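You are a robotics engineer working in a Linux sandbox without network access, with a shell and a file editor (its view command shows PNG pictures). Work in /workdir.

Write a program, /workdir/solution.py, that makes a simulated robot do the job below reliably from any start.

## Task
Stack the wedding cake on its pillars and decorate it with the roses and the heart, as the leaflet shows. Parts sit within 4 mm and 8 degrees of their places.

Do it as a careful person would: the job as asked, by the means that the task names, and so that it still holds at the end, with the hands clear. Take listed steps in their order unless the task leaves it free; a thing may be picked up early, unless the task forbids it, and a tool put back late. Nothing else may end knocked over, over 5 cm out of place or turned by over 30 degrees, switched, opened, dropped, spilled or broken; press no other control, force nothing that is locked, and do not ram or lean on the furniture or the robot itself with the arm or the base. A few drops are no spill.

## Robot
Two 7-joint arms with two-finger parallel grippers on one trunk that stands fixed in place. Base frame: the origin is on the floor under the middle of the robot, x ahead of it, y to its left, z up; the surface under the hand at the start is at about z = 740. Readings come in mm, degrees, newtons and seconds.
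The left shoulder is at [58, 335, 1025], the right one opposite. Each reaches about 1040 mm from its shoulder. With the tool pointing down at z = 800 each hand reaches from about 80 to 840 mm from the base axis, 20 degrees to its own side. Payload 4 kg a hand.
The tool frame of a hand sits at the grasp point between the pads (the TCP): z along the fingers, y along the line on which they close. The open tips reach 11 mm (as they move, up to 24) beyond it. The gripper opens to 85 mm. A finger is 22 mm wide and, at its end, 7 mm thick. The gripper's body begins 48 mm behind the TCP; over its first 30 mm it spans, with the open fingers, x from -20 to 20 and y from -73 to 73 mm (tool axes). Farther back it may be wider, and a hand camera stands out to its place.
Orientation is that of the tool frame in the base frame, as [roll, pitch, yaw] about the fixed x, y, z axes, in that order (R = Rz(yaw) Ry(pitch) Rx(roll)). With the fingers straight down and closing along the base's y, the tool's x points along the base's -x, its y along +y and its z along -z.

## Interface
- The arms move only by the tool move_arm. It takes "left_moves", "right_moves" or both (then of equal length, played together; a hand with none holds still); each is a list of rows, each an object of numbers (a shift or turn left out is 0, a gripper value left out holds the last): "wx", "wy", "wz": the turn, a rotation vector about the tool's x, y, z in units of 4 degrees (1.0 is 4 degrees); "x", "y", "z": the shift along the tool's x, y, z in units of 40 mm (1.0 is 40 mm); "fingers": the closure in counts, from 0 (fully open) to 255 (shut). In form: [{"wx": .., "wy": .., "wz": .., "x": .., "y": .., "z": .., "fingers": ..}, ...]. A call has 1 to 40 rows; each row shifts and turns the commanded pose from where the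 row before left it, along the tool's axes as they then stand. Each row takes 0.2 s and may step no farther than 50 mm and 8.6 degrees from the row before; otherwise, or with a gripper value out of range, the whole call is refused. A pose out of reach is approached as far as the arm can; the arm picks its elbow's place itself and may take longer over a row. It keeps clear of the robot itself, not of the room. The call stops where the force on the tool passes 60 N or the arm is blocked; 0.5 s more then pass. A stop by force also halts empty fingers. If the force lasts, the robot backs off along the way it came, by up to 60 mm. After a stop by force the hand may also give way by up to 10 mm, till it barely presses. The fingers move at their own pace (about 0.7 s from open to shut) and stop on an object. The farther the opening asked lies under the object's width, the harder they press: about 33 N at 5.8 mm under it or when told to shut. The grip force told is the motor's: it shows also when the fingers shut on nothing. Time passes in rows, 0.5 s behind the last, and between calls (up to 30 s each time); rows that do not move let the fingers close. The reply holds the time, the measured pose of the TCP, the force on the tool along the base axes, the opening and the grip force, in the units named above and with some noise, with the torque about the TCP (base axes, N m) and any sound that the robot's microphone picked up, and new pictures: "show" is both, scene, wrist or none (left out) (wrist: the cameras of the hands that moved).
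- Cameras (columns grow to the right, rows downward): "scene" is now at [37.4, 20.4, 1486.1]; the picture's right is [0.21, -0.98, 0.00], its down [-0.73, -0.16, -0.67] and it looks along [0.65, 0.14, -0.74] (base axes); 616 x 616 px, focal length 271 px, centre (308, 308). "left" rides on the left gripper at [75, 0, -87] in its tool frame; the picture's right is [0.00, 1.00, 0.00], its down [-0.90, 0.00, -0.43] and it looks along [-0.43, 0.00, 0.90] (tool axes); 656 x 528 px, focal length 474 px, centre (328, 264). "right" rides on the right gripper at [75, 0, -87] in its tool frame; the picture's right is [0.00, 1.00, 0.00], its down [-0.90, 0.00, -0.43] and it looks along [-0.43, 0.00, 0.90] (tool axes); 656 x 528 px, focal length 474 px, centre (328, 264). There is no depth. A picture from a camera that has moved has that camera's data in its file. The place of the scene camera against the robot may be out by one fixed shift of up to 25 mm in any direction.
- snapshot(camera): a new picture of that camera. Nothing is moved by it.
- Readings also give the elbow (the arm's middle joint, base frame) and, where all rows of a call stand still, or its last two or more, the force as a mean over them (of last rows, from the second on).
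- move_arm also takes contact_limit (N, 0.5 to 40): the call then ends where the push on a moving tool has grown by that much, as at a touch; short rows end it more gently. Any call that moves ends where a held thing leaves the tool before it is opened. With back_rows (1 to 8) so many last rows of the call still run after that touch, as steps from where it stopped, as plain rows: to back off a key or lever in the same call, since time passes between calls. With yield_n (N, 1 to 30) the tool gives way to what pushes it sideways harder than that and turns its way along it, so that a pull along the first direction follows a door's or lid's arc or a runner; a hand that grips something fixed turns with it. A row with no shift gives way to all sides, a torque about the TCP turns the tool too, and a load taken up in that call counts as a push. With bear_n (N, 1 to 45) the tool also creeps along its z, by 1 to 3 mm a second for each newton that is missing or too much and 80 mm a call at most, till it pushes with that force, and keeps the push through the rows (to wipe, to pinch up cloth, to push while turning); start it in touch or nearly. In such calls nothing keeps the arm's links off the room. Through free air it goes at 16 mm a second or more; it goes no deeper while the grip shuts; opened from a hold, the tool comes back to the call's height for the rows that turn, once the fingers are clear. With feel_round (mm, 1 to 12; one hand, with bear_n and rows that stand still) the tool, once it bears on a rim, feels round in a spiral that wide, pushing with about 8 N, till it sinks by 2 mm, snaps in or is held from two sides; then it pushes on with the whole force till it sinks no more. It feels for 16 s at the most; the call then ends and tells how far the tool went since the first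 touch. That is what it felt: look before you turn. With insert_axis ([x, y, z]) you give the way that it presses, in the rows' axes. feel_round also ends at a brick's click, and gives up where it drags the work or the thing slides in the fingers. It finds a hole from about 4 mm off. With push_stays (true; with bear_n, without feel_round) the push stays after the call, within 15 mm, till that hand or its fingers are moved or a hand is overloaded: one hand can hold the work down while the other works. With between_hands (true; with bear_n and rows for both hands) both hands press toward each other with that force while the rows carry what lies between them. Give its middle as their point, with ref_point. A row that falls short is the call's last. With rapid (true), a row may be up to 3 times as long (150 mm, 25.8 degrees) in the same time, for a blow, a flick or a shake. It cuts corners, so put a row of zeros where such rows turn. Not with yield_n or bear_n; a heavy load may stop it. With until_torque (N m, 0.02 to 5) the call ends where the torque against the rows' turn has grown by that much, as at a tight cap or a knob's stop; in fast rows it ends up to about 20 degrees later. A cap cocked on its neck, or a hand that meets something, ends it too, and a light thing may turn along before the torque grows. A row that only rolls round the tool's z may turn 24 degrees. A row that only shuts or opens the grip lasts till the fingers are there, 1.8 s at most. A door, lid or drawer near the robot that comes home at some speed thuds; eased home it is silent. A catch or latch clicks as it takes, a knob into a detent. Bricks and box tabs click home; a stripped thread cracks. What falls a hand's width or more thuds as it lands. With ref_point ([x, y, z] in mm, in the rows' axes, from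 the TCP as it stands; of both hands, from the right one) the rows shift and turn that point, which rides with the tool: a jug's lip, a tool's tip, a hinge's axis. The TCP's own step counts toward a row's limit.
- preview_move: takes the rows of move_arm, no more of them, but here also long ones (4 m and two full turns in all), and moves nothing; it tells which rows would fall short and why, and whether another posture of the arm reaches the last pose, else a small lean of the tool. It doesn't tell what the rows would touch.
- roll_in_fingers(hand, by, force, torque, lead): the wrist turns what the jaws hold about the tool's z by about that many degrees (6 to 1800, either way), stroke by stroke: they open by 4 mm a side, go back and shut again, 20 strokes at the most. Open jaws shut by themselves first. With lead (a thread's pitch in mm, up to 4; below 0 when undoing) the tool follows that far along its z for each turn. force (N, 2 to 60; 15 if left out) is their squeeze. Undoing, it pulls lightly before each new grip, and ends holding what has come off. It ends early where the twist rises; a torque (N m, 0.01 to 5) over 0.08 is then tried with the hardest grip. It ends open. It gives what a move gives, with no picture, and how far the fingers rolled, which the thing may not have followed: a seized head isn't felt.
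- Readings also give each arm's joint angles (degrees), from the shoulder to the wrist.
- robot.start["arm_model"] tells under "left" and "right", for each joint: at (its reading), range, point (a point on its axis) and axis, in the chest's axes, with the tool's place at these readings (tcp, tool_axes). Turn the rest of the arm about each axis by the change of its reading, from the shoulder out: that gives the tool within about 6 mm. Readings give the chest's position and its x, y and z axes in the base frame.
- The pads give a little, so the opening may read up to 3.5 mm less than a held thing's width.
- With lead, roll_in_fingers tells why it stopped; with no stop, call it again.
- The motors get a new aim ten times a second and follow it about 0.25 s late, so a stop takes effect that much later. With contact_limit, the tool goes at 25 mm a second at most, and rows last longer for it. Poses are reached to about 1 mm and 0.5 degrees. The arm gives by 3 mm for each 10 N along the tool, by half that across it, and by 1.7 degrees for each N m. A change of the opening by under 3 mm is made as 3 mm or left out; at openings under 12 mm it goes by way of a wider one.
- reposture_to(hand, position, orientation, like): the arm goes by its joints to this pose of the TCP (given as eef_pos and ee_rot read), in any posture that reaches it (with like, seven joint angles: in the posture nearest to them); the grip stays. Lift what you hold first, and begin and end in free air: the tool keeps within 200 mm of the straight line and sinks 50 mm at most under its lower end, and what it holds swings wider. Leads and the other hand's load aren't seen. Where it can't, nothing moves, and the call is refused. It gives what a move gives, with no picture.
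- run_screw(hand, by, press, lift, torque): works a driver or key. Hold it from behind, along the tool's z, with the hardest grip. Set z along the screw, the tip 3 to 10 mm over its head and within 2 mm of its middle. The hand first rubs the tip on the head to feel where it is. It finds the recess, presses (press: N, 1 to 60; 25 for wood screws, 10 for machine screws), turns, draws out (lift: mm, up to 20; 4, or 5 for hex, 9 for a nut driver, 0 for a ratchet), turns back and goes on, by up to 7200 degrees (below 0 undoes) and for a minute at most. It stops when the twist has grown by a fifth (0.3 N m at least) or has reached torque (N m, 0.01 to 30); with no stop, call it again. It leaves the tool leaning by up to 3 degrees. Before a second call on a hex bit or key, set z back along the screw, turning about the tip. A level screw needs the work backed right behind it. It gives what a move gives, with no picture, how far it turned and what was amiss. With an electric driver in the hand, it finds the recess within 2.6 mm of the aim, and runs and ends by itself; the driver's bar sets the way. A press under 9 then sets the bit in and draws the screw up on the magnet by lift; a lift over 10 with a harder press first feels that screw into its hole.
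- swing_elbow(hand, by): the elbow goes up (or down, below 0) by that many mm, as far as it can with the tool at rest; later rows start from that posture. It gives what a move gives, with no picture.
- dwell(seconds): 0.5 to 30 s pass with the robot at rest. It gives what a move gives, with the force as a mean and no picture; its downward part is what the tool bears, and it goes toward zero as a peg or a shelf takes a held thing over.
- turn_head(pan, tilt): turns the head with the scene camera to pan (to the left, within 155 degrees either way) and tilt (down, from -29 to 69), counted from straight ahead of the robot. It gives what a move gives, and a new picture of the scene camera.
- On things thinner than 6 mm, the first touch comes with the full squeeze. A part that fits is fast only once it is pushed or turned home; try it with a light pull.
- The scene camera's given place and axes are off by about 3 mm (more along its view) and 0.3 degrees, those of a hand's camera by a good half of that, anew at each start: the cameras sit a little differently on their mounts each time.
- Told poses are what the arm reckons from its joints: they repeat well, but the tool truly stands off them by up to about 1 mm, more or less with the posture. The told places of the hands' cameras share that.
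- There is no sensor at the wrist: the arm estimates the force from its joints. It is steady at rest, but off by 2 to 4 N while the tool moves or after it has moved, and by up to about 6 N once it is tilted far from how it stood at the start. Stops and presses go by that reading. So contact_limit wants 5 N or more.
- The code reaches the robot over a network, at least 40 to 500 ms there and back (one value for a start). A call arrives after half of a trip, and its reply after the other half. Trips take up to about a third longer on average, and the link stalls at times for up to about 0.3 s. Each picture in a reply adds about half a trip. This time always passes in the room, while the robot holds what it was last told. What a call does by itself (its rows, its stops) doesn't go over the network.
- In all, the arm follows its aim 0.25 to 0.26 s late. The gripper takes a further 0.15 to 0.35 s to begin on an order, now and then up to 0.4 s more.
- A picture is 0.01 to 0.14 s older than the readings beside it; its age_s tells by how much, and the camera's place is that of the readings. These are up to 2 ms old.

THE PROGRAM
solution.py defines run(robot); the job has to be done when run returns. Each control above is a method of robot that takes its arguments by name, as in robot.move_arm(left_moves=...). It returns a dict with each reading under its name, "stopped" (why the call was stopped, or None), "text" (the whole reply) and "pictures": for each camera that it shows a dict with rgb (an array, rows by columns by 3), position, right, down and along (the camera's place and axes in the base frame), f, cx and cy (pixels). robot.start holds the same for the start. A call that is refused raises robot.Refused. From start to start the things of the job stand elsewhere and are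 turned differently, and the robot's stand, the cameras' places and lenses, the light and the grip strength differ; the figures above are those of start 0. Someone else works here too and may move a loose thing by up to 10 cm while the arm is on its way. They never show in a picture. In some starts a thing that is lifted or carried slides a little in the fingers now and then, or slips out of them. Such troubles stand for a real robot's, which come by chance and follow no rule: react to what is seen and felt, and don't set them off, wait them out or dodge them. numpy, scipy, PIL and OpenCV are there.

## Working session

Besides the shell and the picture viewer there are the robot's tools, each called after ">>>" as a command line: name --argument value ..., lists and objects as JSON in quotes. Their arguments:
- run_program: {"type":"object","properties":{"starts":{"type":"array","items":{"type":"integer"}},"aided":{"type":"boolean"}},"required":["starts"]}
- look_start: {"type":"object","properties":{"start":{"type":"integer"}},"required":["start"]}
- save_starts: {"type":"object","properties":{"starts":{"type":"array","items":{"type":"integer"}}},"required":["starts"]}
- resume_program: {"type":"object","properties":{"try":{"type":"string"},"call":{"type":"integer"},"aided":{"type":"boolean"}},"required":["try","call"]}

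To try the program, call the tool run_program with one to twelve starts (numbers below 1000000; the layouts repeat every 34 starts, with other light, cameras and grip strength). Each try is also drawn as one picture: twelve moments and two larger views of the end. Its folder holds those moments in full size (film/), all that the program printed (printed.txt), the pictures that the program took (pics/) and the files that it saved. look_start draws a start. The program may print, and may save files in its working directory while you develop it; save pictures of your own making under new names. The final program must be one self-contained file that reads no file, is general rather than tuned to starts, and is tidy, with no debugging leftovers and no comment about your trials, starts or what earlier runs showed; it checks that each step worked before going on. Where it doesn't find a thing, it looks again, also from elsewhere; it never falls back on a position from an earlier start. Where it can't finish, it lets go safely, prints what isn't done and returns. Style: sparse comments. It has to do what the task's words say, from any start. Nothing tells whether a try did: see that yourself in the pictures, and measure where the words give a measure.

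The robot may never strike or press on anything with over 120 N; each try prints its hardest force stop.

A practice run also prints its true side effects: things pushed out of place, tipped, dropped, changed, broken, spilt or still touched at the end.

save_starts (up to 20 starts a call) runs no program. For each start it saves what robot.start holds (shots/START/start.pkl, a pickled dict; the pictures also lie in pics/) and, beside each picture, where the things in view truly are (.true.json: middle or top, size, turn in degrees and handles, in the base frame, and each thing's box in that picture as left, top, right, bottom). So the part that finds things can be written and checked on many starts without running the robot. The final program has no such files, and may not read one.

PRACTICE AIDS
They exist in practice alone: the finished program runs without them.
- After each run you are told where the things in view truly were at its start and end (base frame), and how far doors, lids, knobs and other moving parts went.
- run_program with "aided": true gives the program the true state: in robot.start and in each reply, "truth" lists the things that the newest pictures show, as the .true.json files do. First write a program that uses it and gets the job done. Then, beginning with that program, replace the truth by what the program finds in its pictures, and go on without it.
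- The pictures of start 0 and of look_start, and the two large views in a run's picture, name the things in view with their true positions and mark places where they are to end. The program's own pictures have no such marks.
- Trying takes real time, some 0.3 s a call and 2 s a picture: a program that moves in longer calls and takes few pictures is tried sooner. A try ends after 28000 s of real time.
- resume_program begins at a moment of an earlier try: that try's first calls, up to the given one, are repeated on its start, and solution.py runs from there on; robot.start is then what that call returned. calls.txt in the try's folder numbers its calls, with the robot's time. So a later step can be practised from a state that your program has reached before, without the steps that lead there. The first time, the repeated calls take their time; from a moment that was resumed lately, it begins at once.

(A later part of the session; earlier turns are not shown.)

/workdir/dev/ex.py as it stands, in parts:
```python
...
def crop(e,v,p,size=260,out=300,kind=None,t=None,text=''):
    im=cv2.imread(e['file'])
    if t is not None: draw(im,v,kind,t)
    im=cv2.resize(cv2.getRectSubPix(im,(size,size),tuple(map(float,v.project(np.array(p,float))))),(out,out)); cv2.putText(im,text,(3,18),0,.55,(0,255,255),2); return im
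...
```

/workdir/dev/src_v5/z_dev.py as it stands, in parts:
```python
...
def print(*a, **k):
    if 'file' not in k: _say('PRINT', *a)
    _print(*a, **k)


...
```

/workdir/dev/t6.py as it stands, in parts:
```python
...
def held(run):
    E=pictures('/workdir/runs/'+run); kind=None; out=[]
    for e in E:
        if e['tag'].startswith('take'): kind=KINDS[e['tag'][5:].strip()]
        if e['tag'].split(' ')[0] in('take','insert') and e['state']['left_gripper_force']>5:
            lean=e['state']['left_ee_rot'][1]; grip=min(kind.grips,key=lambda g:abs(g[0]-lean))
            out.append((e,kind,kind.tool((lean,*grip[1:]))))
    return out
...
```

```bash
cd /workdir/runs/058_start30; sed -n 1,24p calls.txt | tr '\n' ';'; python3 - <<'E'
import glob
from PIL import Image
P=sorted(glob.glob('pics/*_left.png'))
print(len(P),P[:3])
P=[p for p in P if not p.split('/')[-1].startswith('000')][:20]
im=Image.new('RGB',(5*300,4*330))
for k,p in enumerate(P):
    im.paste(Image.open(p).crop((178,150,478,480)),(k%5*300,k//5*330))
im.save('/tmp/s1.png')
E
```

```text
1 4.7 s reposture_to;2 7.0 s reposture_to;3 7.2 s snapshot;4 8.4 s preview_move;5 12.1 s move_arm;6 12.2 s snapshot;7 12.6 s preview_move;8 14.6 s move_arm;9 14.8 s snapshot;10 15.1 s preview_move;11 17.7 s move_arm;12 17.9 s snapshot;13 18.4 s preview_move;14 21.0 s move_arm;15 21.2 s snapshot;16 21.5 s preview_move;17 24.8 s move_arm;18 24.9 s snapshot;19 25.5 s preview_move;20 27.3 s move_arm;21 27.5 s snapshot;22 27.9 s preview_move;23 30.1 s move_arm;24 30.2 s snapshot;60 ['pics/516_left.png', 'pics/517_left.png', 'pics/518_left.png']
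```

View /tmp/s1.png

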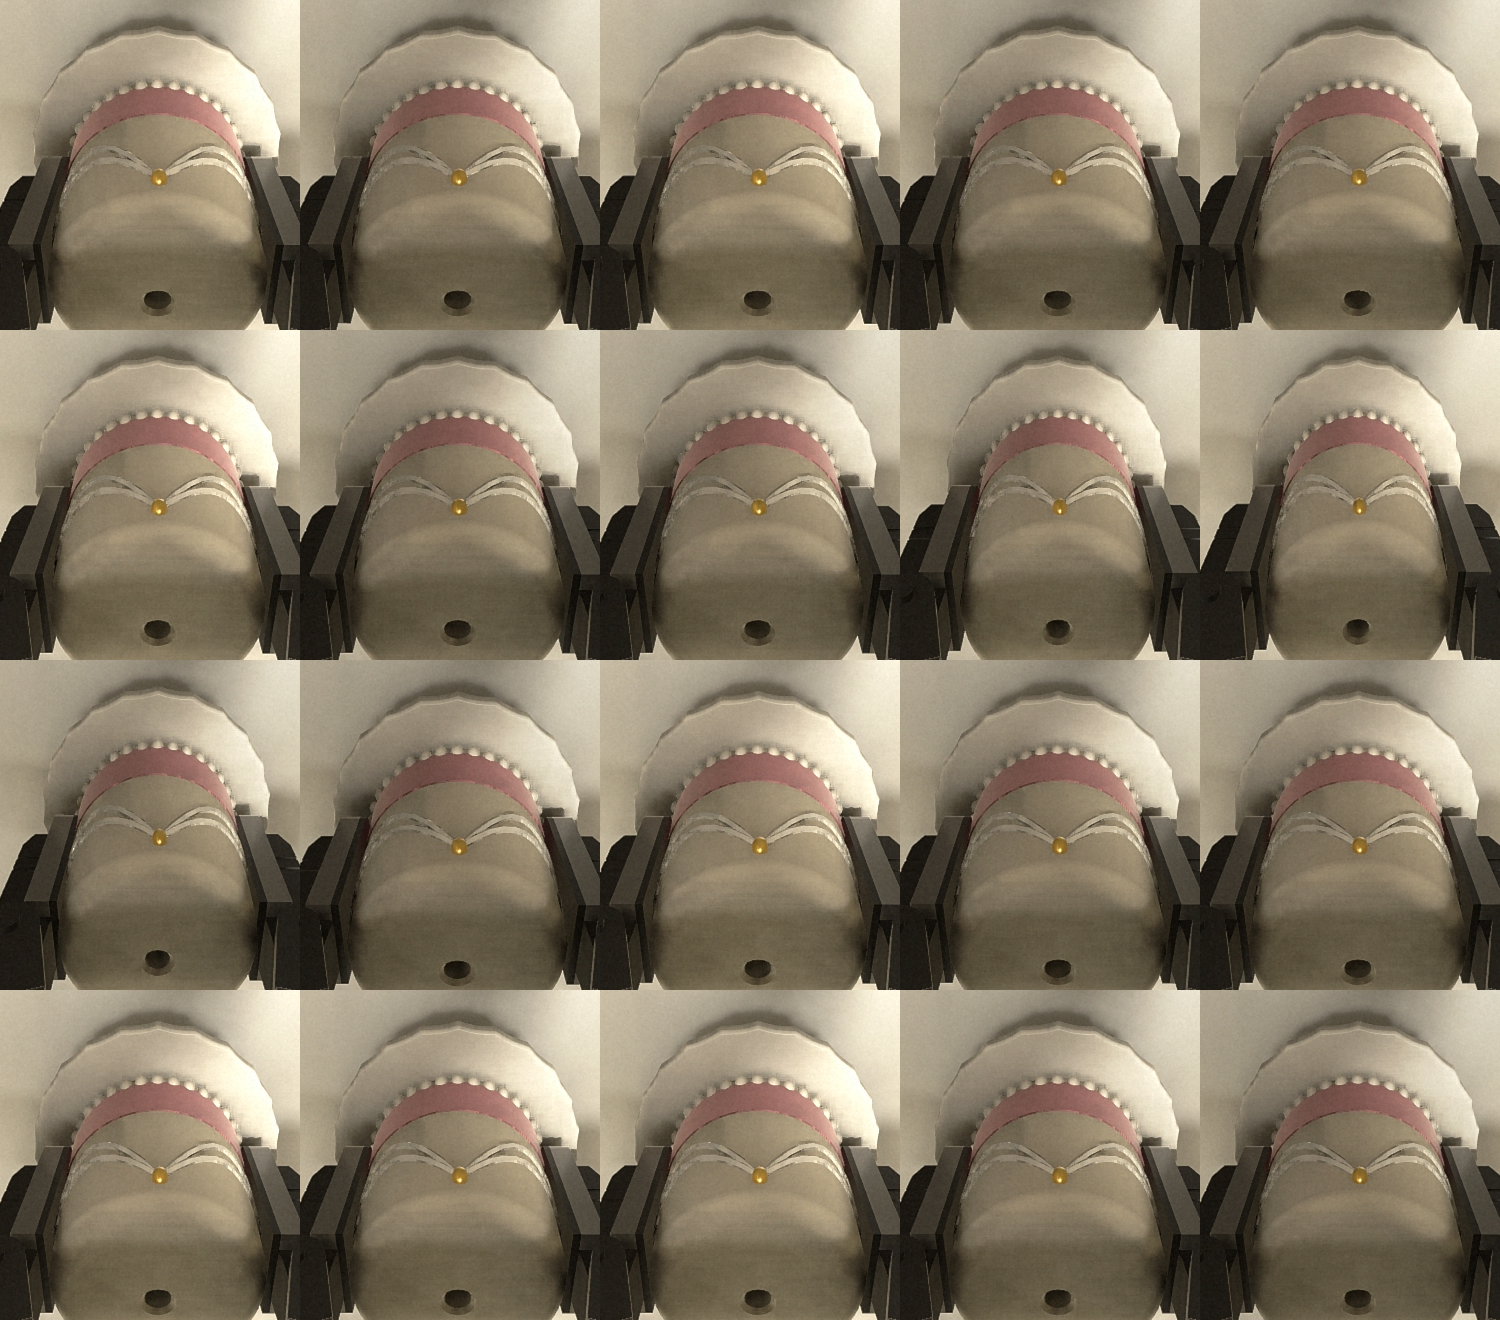

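```bash
cd /workdir; cat > /tmp/g.py <<'E'
import pickle,glob,numpy as np,sys,re
from collections import Counter
for f in sorted(glob.glob('/workdir/runs/039*/log.pkl')+glob.glob('/workdir/runs/041*/log.pkl')):
    L=pickle.load(open(f,'rb'))
    free={}; held={}; small=[]
    for i,c in enumerate(L):
        r=c['reply']
        if 'left_grip_width' not in r: continue
        w,F=r['left_grip_width'],r['left_gripper_force']
        if F<0.45:
            for o in (85.3,56,48,40,32,28):
                nom=85.3*(1-round((85.3-o)/85.3*255)/255)
                if abs(w-nom)<2: free.setdefault(o,[]).append(round(w-nom,1))
        if 'long pillar' in c['tag'] and F>10: held.setdefault('p',[]).append((w,F))
        if 'bring_small' in c['tag'] and 40<w<56: small.append('%.1f/%.1f'%(w,F))
    print(f.split('/')[-2],{o:Counter(v).most_common(1)[0][0] for o,v in sorted(free.items())},'pillar',np.median(held['p'],axis=0).round(1),small[:3])
E
python3 /tmp/g.py
```

```text
039_start12 {28: -0.3, 32: -0.7, 40: 0.2, 48: 0.7, 56: -0.4, 85.3: -0.2} pillar [14.8 24. ] ['48.5/4.3', '48.5/2.9', '48.1/2.2']
039_start18 {28: -0.6, 32: -0.4, 40: 0.2, 48: 0.6, 56: -0.3, 85.3: -0.2} pillar [14.8 19. ] ['48.4/3.2', '48.4/2.2', '48.1/1.8']
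039_start53 {28: -0.4, 32: -0.5, 40: 0.5, 48: 0.6, 56: -0.1, 85.3: -0.3} pillar [14.8 18.6] ['48.0/2.8', '47.6/2.9', '47.6/2.3']
039_start70 {28: -0.5, 32: -0.5, 40: -0.5, 48: 0.6, 56: -0.3, 85.3: -0.1} pillar [14.8 18.6] ['48.8/3.6', '48.4/2.1', '48.4/1.5']
039_start71 {28: -0.5, 32: -0.2, 40: -0.4, 48: 0.6, 56: 0.2, 85.3: -0.4} pillar [14.9 16.5] ['48.4/3.1', '48.0/2.8', '48.0/2.0']
039_start72 {28: -0.5, 32: -0.6, 40: 0.4, 48: 0.7, 56: -0.2, 85.3: -0.2} pillar [14.8 23. ] ['44.8/21.5', '46.7/1.9', '46.7/1.9']
039_start73 {28: -0.6, 32: -0.4, 40: 0.2, 48: 0.5, 56: -0.2, 85.3: -0.2} pillar [14.7 20.5] ['48.3/3.0', '48.0/2.3', '48.0/2.0']
039_start74 {28: -0.5, 32: -0.5, 40: -0.1, 48: 0.6, 56: -0.3, 85.3: -0.1} pillar [14.8 25.8] ['48.0/4.6', '47.6/3.1', '47.6/2.1']
041_start75 {28: 0.0, 32: -0.7, 40: -0.5, 48: 0.7, 56: 0.0, 85.3: -0.6} pillar [14.8 15.7] ['46.6/5.9', '46.2/4.0', '46.2/3.1']
041_start76 {28: -0.5, 32: 0.3, 40: 0.3, 48: 0.6, 56: -0.3, 85.3: -0.1} pillar [14.8 31. ] ['45.6/4.7', '45.6/4.8', '45.2/3.7']
041_start77 {28: -0.5, 32: -0.4, 40: -0.6, 48: 0.6, 56: -0.3, 85.3: 0.0} pillar [14.8 18.4] ['47.3/4.9', '46.8/3.4', '46.8/3.0']
041_start78 {28: -0.6, 32: -0.5, 40: 0.2, 48: 0.6, 56: -0.2, 85.3: 0.0} pillar [14.8 22.1] ['53.9/0.1', '46.4/3.5', '51.6/13.9']
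041_start79 {28: -0.6, 32: -0.5, 40: 0.4, 48: 0.7, 56: -0.3, 85.3: -0.1} pillar [14.8 17.8] ['47.3/5.0', '46.8/3.5', '46.4/2.7']
041_start80 {28: -0.5, 32: -0.6, 40: 0.4, 48: 0.5, 56: -0.2, 85.3: -0.2} pillar [14.7 25.2] ['46.5/4.0', '46.5/4.1', '46.5/3.0']
041_start81 {28: 0.4, 32: 0.2, 40: 0.2, 48: 0.5, 56: -0.4, 85.3: -0.2} pillar [14.8 33.6] ['45.6/4.5', '45.6/3.9', '45.6/3.4']
041_start82 {28: -0.3, 32: -0.7, 40: 0.2, 48: 0.7, 56: -0.4, 85.3: -0.2} pillar [14.8 23. ] ['46.2/4.5', '46.2/3.4', '45.9/3.7']
```

```bash
cd /workdir/runs/058_start30; cat > ../../dev/kymo.py <<'E'
import glob,sys,numpy as np,json
from PIL import Image
d=sys.argv[1]
P=[p for p in sorted(glob.glob(d+'/pics/*_left.png'),key=lambda p:int(p.split('/')[-1].split('_')[0]))]
calls=[l.split() for l in open(d+'/calls.txt')]
T=[float(c[1]) for c in calls if c[-1]=='snapshot'][-len(P):]
out=[];last=None
for p,t in zip(P,T):
    a=np.asarray(Image.open(p).convert('L')).astype(float)[312:320].mean(0)
    thr=0.45*np.median(a[300:356])
    l=328-np.argmax(a[328::-1]<thr); r=328+np.argmax(a[328:]<thr)
    if last is not None and t-last>1: out.append('\n')
    if last is None or t-last>1: t0=t; out.append('[%.1f]'%t)
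    out.append('%.1f:%d'%(t-t0,r-l)); last=t
print(*out)
E
python3 ../../dev/kymo.py .
```

```text
[657.4] 0.0:177 0.2:175 0.5:177 0.7:175 0.9:175 1.1:174 1.3:174 1.5:171 1.7:157 1.9:150 2.1:74 2.3:174 2.6:173 2.8:173 3.0:173 3.2:173 3.4:173 3.6:173 3.8:173 4.1:173 
 [666.7] 0.0:171 0.2:171 0.4:172 0.6:172 0.8:171 1.0:171 1.2:171 1.4:171 1.6:171 1.8:172 2.0:172 2.2:172 2.4:171 2.7:171 2.8:171 3.1:171 3.3:172 3.5:171 3.7:171 3.9:172 
 [675.8] 0.0:171 0.2:171 0.5:171 0.7:171 0.9:171 1.1:171 1.3:171 1.5:171 1.7:171 2.0:171 2.2:171 2.4:171 2.6:171 2.9:171 3.1:171 3.3:171 3.5:171 3.7:171 3.9:171 4.1:171
```

```bash
cd /workdir; ls dev dev/src; wc -l dev/src/*; cat dev/build.sh; cat dev/src/a_model.py
```

```text
dev:
base.py
build.sh
drop.py
e1.py
e2.py
e3.py
e4.py
e5.py
e6.py
e7.py
e8.py
ed.py
ev.py
ex.py
exp.sh
fall.py
geo.py
ik.py
inhand.py
joints.py
kymo.py
lying.py
mock.py
mont.py
moved.py
rec.py
sheet.py
solution_v6_clean.py
src
src_v1
src_v2
src_v3
src_v4
src_v5
summ.py
t1.py
t10.py
t11.py
t12.py
t13.py
t14.py
t15.py
t16.py
t17.py
t18.py
t19.py
t2.py
t20.py
t21.py
t22.py
t23.py
t24.py
t25.py
t26.py
t27.py
t28.py
t29.py
t3.py
t30.py
t3lib.py
t4.py
t5.py
t6.py
t7.py
t8.py
t9.py
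up.py
vis0.py
vm.py

dev/src:
a_model.py
b_vision.py
c_moving.py
d_job.py
z_dev.py
  330 dev/src/a_model.py
  401 dev/src/b_vision.py
  151 dev/src/c_moving.py
  618 dev/src/d_job.py
  155 dev/src/z_dev.py
 1655 total
#!/bin/bash
# build.sh [dev]
cd /workdir/dev/src
cat [a-y]_*.py > ../vm.py
if [ "$1" = dev ]; then cat ../vm.py z_dev.py > /workdir/solution.py; else cp ../vm.py /workdir/solution.py; fi
python3 -m pyflakes ../vm.py 2>/dev/null; python3 -c "import ast;ast.parse(open('/workdir/solution.py').read())"; wc -l ../vm.py
"""Builds the wedding cake in the leaflet's order. Lengths are in mm, angles in degrees."""
from contextlib import suppress
from dataclasses import dataclass
from functools import cached_property, lru_cache
from itertools import combinations, islice, product

import cv2
import numpy as np
from scipy.optimize import differential_evolution, least_squares
from scipy.spatial.transform import Rotation

UP = np.array([0.0, 0.0, 1.0])
DOWN = np.diag([-1.0, 1.0, -1.0])
SHOULDER = {"left": np.array([58.0, 335.0, 1025.0]), "right": np.array([58.0, -335.0, 1025.0])}
ARM_LENGTH = 712.0
HAND_LENGTH = 309.5
OPEN = 85.3
TABLE = 740.0
CAMERA_AT = np.array([75.0, 0.0, -87.4])
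CAMERA_AXES = np.array([[0.0, -0.9027, -0.4303], [1.0, 0.0, 0.0], [0.0, -0.4303, 0.9027]])


class Trouble(Exception):
    """A step did not work."""


# Geometry

def turn(axis, degrees):
    return Rotation.from_euler(axis, degrees, degrees=True).as_matrix()


def wrap(degrees, period=360.0):
    return (degrees + period / 2) % period - period / 2


def bearing(vector):
    return np.degrees(np.arctan2(vector[1], vector[0]))


def ahead(heading):
    return turn("z", heading)[:, 0]


def leaning(heading, lean):
    """Fingers down and leaning toward the heading, with the camera on the rear side."""
    return turn("z", heading) @ turn("y", -lean) @ DOWN


class Pose:
    def __init__(self, p, R=np.eye(3)):
        self.p, self.R = np.array(p, float), R

    def __matmul__(self, other):
        return Pose(self.at(other.p), self.R @ other.R)

    def at(self, points):
        return self.p + np.asarray(points, float) @ self.R.T

    def inverse(self):
        return Pose(-self.R.T @ self.p, self.R.T)

    def moved(self, shift):
        return Pose(self.p + shift, self.R)

    def turn_to(self, other):
        return Rotation.from_matrix(self.R.T @ other.R).as_rotvec(degrees=True)

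    def toward(self, other, share):
        part = Rotation.from_rotvec(self.turn_to(other) * share, degrees=True).as_matrix()
        return Pose(self.p + (other.p - self.p) * share, self.R @ part)

    def distance(self, other):
        return np.linalg.norm(other.p - self.p)

    def near(self, other):
        return self.distance(other) < 5 and abs(wrap(self.yaw - other.yaw)) < 6

    @property
    def yaw(self):
        return bearing(self.R[:, 0])

    @property
    def tilt(self):
        return np.degrees(np.arccos(min(1.0, self.R[2, 2])))


def upright(p, yaw):
    return Pose(p, turn("z", yaw))


def ring(radius, z, count):
    angles = np.arange(count) * 2 * np.pi / count
    return np.c_[radius * np.cos(angles), radius * np.sin(angles), np.full(count, z)]


def grid(*axes):
    return np.stack(np.meshgrid(*axes), -1).reshape(-1, len(axes))


def line(start, goal, step):
    """Poses from start to goal, both included."""
    count = max(start.distance(goal) / step, np.linalg.norm(start.turn_to(goal)) / 7, 1)
    return [start.toward(goal, share) for share in np.linspace(0, 1, int(np.ceil(count)) + 1)]


# The hand

def fingertip(opening):
    """How far the tips stand beyond the TCP."""
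    return np.sqrt(57.5 ** 2 - (37 - (OPEN - opening) / 2) ** 2) - 33


@lru_cache(maxsize=None)
def hand_points(opening):
    def box(x, y, z, step):
        return grid(*(np.linspace(lo, hi, int(np.ceil((hi - lo) / step)) + 1) for lo, hi in (x, y, z)))

    pad, tip = opening / 2, fingertip(opening)
    finger = np.vstack([box((-11, 11), (pad, pad + 8), (tip - 8, tip), 6),
                        box((-11, 11), (pad, pad + 12), (tip - 22, tip - 14), 8),
                        box((-12, 12), (pad, pad + 17), (tip - 36, tip - 29), 9),
                        box((-14, 14), (pad + 12, pad + 31), (tip - 57, tip - 45), 10),
                        box((-20, 20), (pad + 2, pad + 13), (tip - 50, tip - 39), 11),
                        box((-20, 20), (25, 45), (-66, -56), 11),
                        box((-12, 12), (50, 68), (-92, -60), 12)])
    wrist = [ring(46, z, 14) for z in range(-300, -110, 20)]
    return np.vstack([finger, finger * [1, -1, 1], *wrist,
                      box((-37, 37), (-43, 43), (-100, -70), 16),
                      box((48, 91), (-16, 16), (-106, -72), 12),
                      box((-60, 60), (-45, 45), (-150, -120), 18)])


def distances(points, columns):
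    """How far each point is from the nearest of the upright columns, given as rows of x, y, radius and top."""
    side = np.hypot(points[:, :1] - columns[:, 0], points[:, 1:2] - columns[:, 1]) - columns[:, 2]
    over = points[:, 2:] - columns[:, 3]
    return np.where((side > 0) & (over > 0), np.hypot(side, over), np.maximum(side, over)).min(1)


def clearance(points, columns):
    return distances(points, columns).min()


def spare_reach(pose, hand="left"):
    return ARM_LENGTH - np.linalg.norm(pose.at([0, 0, -HAND_LENGTH]) - SHOULDER[hand])


def cramped(pose):
    """Whether the left arm would be folded up or have its upper arm upright, where it slips into awkward postures."""
    wrist = pose.at([0, 0, -HAND_LENGTH]) - SHOULDER["left"]
    return np.linalg.norm(wrist) < 330 or np.linalg.norm(wrist - 420 * UP) < 365


def facing(point):
    return bearing(point - SHOULDER["left"])


def winding(pose):
    """How far the left hand is turned to the left of its arm. The wrist allows from about 0 to 320."""
    return wrap(pose.yaw - facing(pose.p) + 25) + 155


# The kit

def flanks(*profile):
    """Strokes along both sides of a turned shape, given as (radius, height), seen from its -x side."""
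    return [np.linspace([0, side * r1, z1], [0, side * r2, z2], 4)
            for (r1, z1), (r2, z2) in zip(profile, profile[1:]) for side in (1, -1)]


def rims(*circles):
    """Strokes along the near side of these circles, or the far side where the radius is negative."""
    angles = np.radians(np.linspace(10, 60, 4))
    return [np.c_[-r * np.cos(angles), side * r * np.sin(angles), np.full(4, z)]
            for r, z in circles for side in (1, -1)]


def pillar_outline(spike, stem, collar, top):
    return np.array(flanks((1.3, -spike), (stem, 4.5 - spike), (stem, -spike / 2), (stem, -6))
                    + flanks((collar, 0.3), (collar, 3.3)) + flanks((3, top + 1), (3, top + 5), (1.3, top + 8.5))
                    + rims((1.3, -spike), (collar, 0.3), (collar, 3.3), (collar, top - 2.7), (collar, top + 0.2)))


def heart_outline():
    t = np.radians([np.linspace(start, start + 15, 4) for start in (25, 45, 105, 125)])
    height = 35.8 + 1.28 * (13 * np.cos(t) - 5 * np.cos(2 * t) - 2 * np.cos(3 * t) - np.cos(4 * t))
    half = np.stack([np.where(t < 1.5, 0, -2.5), 20.7 * np.sin(t) ** 3, height], -1)
    return np.array([*half, *half * [1, -1, 1], *flanks((0.6, -23), (2.3, -20.5), (2.3, -11), (2.3, -4)),
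                     *flanks((6.7, 0.9), (6.7, 3.6)), *rims((0.6, -23), (6.7, 0.9))])


@dataclass(eq=False)
class Kind:
    """A part with a spike. Its origin lies where it meets the surface it stands in."""
    name: str
    radius: float
    foot: float
    height: float
    spike: float
    hole: float
    width: float
    opening: float
    grips: tuple
    outline: np.ndarray

    def tool(self, lean, past, level):
        """The tool's pose on the part for a grip: a lean and the place of the pads' front corner."""
        return Pose([past, 0, level], leaning(0, lean)) @ Pose([11, 0, -fingertip(self.width)])

    def lying_grips(self):
        """Ways to take the part as it lies: the tool's pose on it, how deep it grips, and whether it is crosswise."""
        for lean, past, level in self.grips:
            for depth in np.arange(past, 0, -1.5):
                yield self.tool(lean, depth, level), depth, False
        levels = (12, self.height / 2, self.height - 18) if self in PILLARS else (self.middle,)
        for (lean, flip), level, depth in product(CROSSWISE, levels, (8, 6, 4.5, 3, 1.5)):
            tip = Pose([0, 0, level], leaning(0, lean) @ turn("z", flip))
            yield tip @ Pose((depth - fingertip(self.width)) * UP), depth, True

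    def points(self):
        head = ring(self.radius, self.height - 8, 8) * [0.12 if self is HEART else 1, 1, 1]
        spike = ring(self.hole, 6 - self.spike, 4)
        return np.vstack([-self.spike * UP, spike, ring(self.foot, 0, 8), head, self.height * UP])

    @cached_property
    def whole_outline(self):
        """The outline with what does not show in the fingers: a rose's spike or a pillar's shaft."""
        spike = flanks((1, -24), (2.3, -20), (2.3, -12), (2.3, -4))
        shaft = flanks(*((self.width / 2, z) for z in np.linspace(8, self.height - 16, 3)))
        return np.array([*self.outline, *(spike if self in ROSES else shaft if self in PILLARS else [])])

    @property
    def middle(self):
        return self.grips[1][2]

    @property
    def lying_height(self):
        return 4 if self is HEART else self.radius

    @property
    def lying_tilts(self):
        return (48, 66, 88, 145, 178) if self in ROSES else (89,) if self in PILLARS else (95,)


LARGE_ROSE = Kind("large rose", 17.5, 11, 26, 24, 3.0, 34, 48, ((15, 8.5, 10), (25, 9.5, 13.5)),
                  np.array(rims((11, 2.4), (-16, 22.4))))
ROSE = Kind("rose", 13.5, 8.4, 22, 24, 3.0, 26.5, 40, ((15, 8.5, 10), (25, 9, 13)),
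            np.array(rims((8.4, 2), (-12.4, 19))))
LONG_PILLAR = Kind("long pillar", 10, 10, 73, 32, 5.3, 14.6, 32, ((35, 11, 31), (28, 9, 26), (43, 11, 37)),
                   pillar_outline(32, 4.6, 10, 65))
SHORT_PILLAR = Kind("short pillar", 8.5, 8.5, 53, 24, 4.5, 12, 28, ((35, 8, 18), (26, 5.5, 13.5), (43, 8, 22)),
                    pillar_outline(24, 3.7, 8.2, 45))
HEART = Kind("heart", 20, 6.7, 52, 23, 3.0, 41, 56, ((35, 14, 39), (45, 14, 43)), heart_outline())
ROSES, PILLARS = (LARGE_ROSE, ROSE), (LONG_PILLAR, SHORT_PILLAR)
CROSSWISE = ((65, 0), (90, 0), (90, 180), (115, 180), (150, 180))


@dataclass(eq=False)
class Site:
    """A hole for one kind of part."""
    kind: Kind
    u: float
    v: float
    filled: bool = False


@dataclass
class Mark:
    """Something on a stand that shows as a blob in a picture."""
    look: str
    point: np.ndarray
    size: float
    site: Site = None


class Stand:
    """A tier or the rack. Its place is the middle of its foot, and level the height it should rest at."""

    def __init__(self, name, height, radius, sites, bulk, beads=0):
        self.name, self.height, self.radius, self.sites = name, height, radius, sites
        self.bulk, self.beads = bulk, beads
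        self.place, self.level = None, TABLE

    def hole(self, site):
        return self.place.at([site.u, site.v, self.height])

    def top(self):
        return self.place.at([0, 0, self.height])

    def seat(self):
        """The place of a tier on this one's pillars."""
        return self.place @ Pose([0, 0, self.height + self.sites[-1].kind.height - 8])

    def marks(self):
        marks = [Mark("gold", point, 1.6) for point in ring(self.radius + 0.6, self.height - 7, self.beads)]
        for site in self.sites:
            kind, point = site.kind, np.array([site.u, site.v, self.height])
            if not site.filled:
                marks.append(Mark("dark", point - 0.5 * UP, kind.hole, site))
            elif kind in ROSES:
                marks.append(Mark("red", point + 0.55 * kind.height * UP, kind.radius, site))
        return marks

    def columns(self, body=True, without=None):
        local = list(self.bulk) if body else []
        for site in self.sites:
            if site.filled and site is not without:
                top = self.height + site.kind.height
                spread = [(v, 4.5) for v in range(-16, 17, 4)] if site.kind is HEART else [(0, site.kind.radius)]
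                local += [(site.u, site.v + v, radius, top) for v, radius in spread]
        return [(*self.place.at([u, v, 0])[:2], radius, self.place.p[2] + top) for u, v, radius, top in local]


def square(kind, half):
    return [Site(kind, u, v) for u in (half, -half) for v in (half, -half)]


def make_stands():
    cross = [Site(ROSE, u, v) for u, v in ((70, 0), (0, 70), (0, -70), (-70, 0))]
    rows = [Site(kind, u, v, True) for kind, u in ((ROSE, -78), (SHORT_PILLAR, 26), (LONG_PILLAR, 78))
            for v in (75, 25, -25, -75)]
    return (Stand("rack", 42, 100, [Site(LARGE_ROSE, -26, 50, True), Site(HEART, -26, -50, True), *rows],
                  [(42 * u, 41 * v, 30, 42) for u, v in product(range(-2, 3), repeat=2)]),
            Stand("bottom tier", 82, 90, [Site(LARGE_ROSE, 0, 0), *cross, *square(LONG_PILLAR, 36)],
                  [(0, 0, 112, 12), (0, 0, 92, 82)], beads=8),
            Stand("middle tier", 66, 55, square(SHORT_PILLAR, 21), [(0, 0, 72, 14), (0, 0, 57, 66)], beads=8),
            Stand("small tier", 59, 27, [Site(HEART, 0, 0)], [(0, 0, 41, 14), (0, 0, 29, 59)], beads=4))
```

```bash
cd /workdir; cat dev/src/c_moving.py
```

```text
# Moving

POSTURE = [-5, 18, -35, 85, 10, 84, 147]
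PLATE = 71.3
LIFTER_SLOPE = 35


def row(a, b):
    values = [*(a.R.T @ (b.p - a.p) / 40), *(a.turn_to(b) / 4)]
    return dict(zip(("x", "y", "z", "wx", "wy", "wz"), map(float, values)))


def rows(path):
    return [row(a, b) for a, b in zip(path, path[1:])]


def closure(opening):
    return int(np.clip(round((OPEN - opening) / OPEN * 255), 0, 255))


def through(stops, step):
    return stops[:1] + [pose for a, b in zip(stops, stops[1:]) for pose in line(a, b, step)[1:]]


def routes(start, goal):
    """Ways from start to goal, shortest first: straight, or raised and drawn back toward the robot."""
    found = []
    for rise, back, late in product((0, 40, 90, 150, 220, 300, 380), (0, 70, 150, 240), (False, True)):
        level = min(start.p[2], goal.p[2]) + rise
        limit = max(max(start.p[0], goal.p[0]) - back, 330)
        first, last = (Pose([min(end.p[0], limit), end.p[1], max(end.p[2], level)], end.R) for end in (start, goal))
        stops = [start, first, last, goal]
        if late:
            stops[1:3] = Pose([*start.p[:2], first.p[2]], start.R), first, last, Pose([*goal.p[:2], last.p[2]], goal.R)
        stops = stops[:1] + [b for a, b in zip(stops, stops[1:]) if a.distance(b) > 0 or a.R is not b.R]
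        found.append((sum(a.distance(b) + 10 for a, b in zip(stops, stops[1:])), stops))
    return [stops for _, stops in sorted(dict(found).items())]


def is_free(stops, points, columns, hand, wanted):
    """Whether the route is in reach and keeps the wanted margin, which may shrink toward its ends."""
    ends = [(end, clearance(end.at(points), columns)) for end in (stops[0], stops[-1])]
    reach = min(12, *(spare_reach(end, hand) for end, _ in ends))
    for pose in through(stops, 14)[1:-1]:
        margin = min(wanted, *(room + 0.15 * pose.distance(end) - 1 for end, room in ends))
        if spare_reach(pose, hand) < reach or clearance(pose.at(points), columns) < margin:
            return False
    return True


class Arms:
    """The robot's controls. Moves return why they were stopped, or None."""

    def __init__(self, robot):
        self.robot, self.state = robot, robot.start

    def pose(self, hand="left"):
        return Pose(self.state[f"{hand}_eef_pos"], turn("xyz", self.state[f"{hand}_ee_rot"]))

    def width(self, hand="left"):
        return self.state[f"{hand}_grip_width"]

    def squeeze(self):
        return self.state["left_gripper_force"]

    def send(self, paths, opening, options):
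        moves = {f"{hand}_moves": rows(path) + [{}] * 3 for hand, path in paths.items()}
        first = next(iter(moves.values()))
        if opening is not None:
            first[0]["fingers"] = closure(opening)
        for k in range(0, len(first), 40):
            self.state = self.robot.move_arm(**{name: part[k:k + 40] for name, part in moves.items()}, **options)
            if self.state["stopped"]:
                break
        return self.state["stopped"]

    def play(self, paths, opening=None, **options):
        """A light grip may be told as lost while it holds; the move goes on unless the fingers have shut further."""
        for _ in range(8):
            hand, path = next(iter(paths.items()))
            width = self.width(hand)
            stopped = self.send(paths, opening, options)
            if "left the tool" not in (stopped or "") or self.width(hand) < width - 3:
                break
            pose = self.pose(hand)
            nearest = np.argmin([pose.distance(other) + np.linalg.norm(pose.turn_to(other)) for other in path])
            paths = {hand: [pose, *path[nearest:]]}
        return stopped

    def go(self, goal, step, hand="left", **options):
        return self.play({hand: line(self.pose(hand), goal, step)}, **options)

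    def shift(self, by, step, hand="left", **options):
        return self.go(self.pose(hand).moved(by), step, hand, **options)

    def lower(self, goal, step, point=(0, 0, 0), hand="left", **options):
        """Brings a point of the tool over its goal and then straight there. The wrist, which has play, keeps still."""
        pose = self.pose(hand)
        way = goal.at(point) - pose.at(point)
        over = pose.moved([way[0], way[1], np.clip(way[2], -1, 1)])
        return self.play({hand: through([pose, over, pose.moved(way)], step)}, **options)

    def grip(self, opening):
        self.state = self.robot.move_arm(left_moves=[{"fingers": closure(opening)}])

    def wait(self, seconds):
        self.state = self.robot.dwell(seconds=seconds)

    def reposture(self, pose, hand):
        orientation = Rotation.from_matrix(pose.R).as_euler("xyz", degrees=True)
        self.state = self.robot.reposture_to(hand=hand, position=pose.p.tolist(), orientation=orientation.tolist(),
                                             like=POSTURE)

    def can_follow(self, stops, hand):
        reply = self.robot.preview_move(**{f"{hand}_moves": rows(stops)})
        return f"{hand} hand would fall short" not in reply

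    def picture(self):
        return self.robot.snapshot(camera="left")["pictures"]["left"]


class Lifters:
    """Both hands wide open, each with its lower finger as a ramp under the middle tier's plate.
    Across is the direction from the right hand to the left, and gap how far each is drawn back."""

    def __init__(self, centre, across, gap):
        self.centre, self.across, self.gap = centre, across, gap

    def poses(self):
        slope = np.radians(LIFTER_SLOPE)
        level = 1 + 7.5 * np.cos(slope)
        radius = PLATE - (11 - level) / np.tan(slope) + self.gap
        poses = {}
        for hand, side in (("left", 1), ("right", -1)):
            R = turn("z", self.across - 90) @ turn("x", side * (LIFTER_SLOPE - 90)) @ DOWN
            edge = self.centre + side * radius * ahead(self.across) + level * UP
            poses[hand] = Pose(edge - R @ [0, side * OPEN / 2, fingertip(OPEN)], R @ turn("z", 90 + 90 * side))
        return poses

    def move(self, arms, centre, gap, step, across=None, **options):
        a, b = np.r_[self.centre, self.across, self.gap], np.r_[centre, across or self.across, gap]
        count = int(np.ceil(1.6 * max(np.linalg.norm((b - a) * [1, 1, 1, 4, 1]) / step, 2)))
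        shares = (1 - np.cos(np.linspace(0, np.pi, count + 1))) / 2
        poses = [Lifters(q[:3], *q[3:]).poses() for q in a + shares[:, None] * (b - a)]
        stopped = arms.play({hand: [pose[hand] for pose in poses] for hand in SHOULDER}, **options)
        self.centre, self.across, self.gap = b[:3], *b[3:]
        if stopped:
            self.centre = self.centre + arms.pose().p - poses[-1]["left"].p
        return stopped
```

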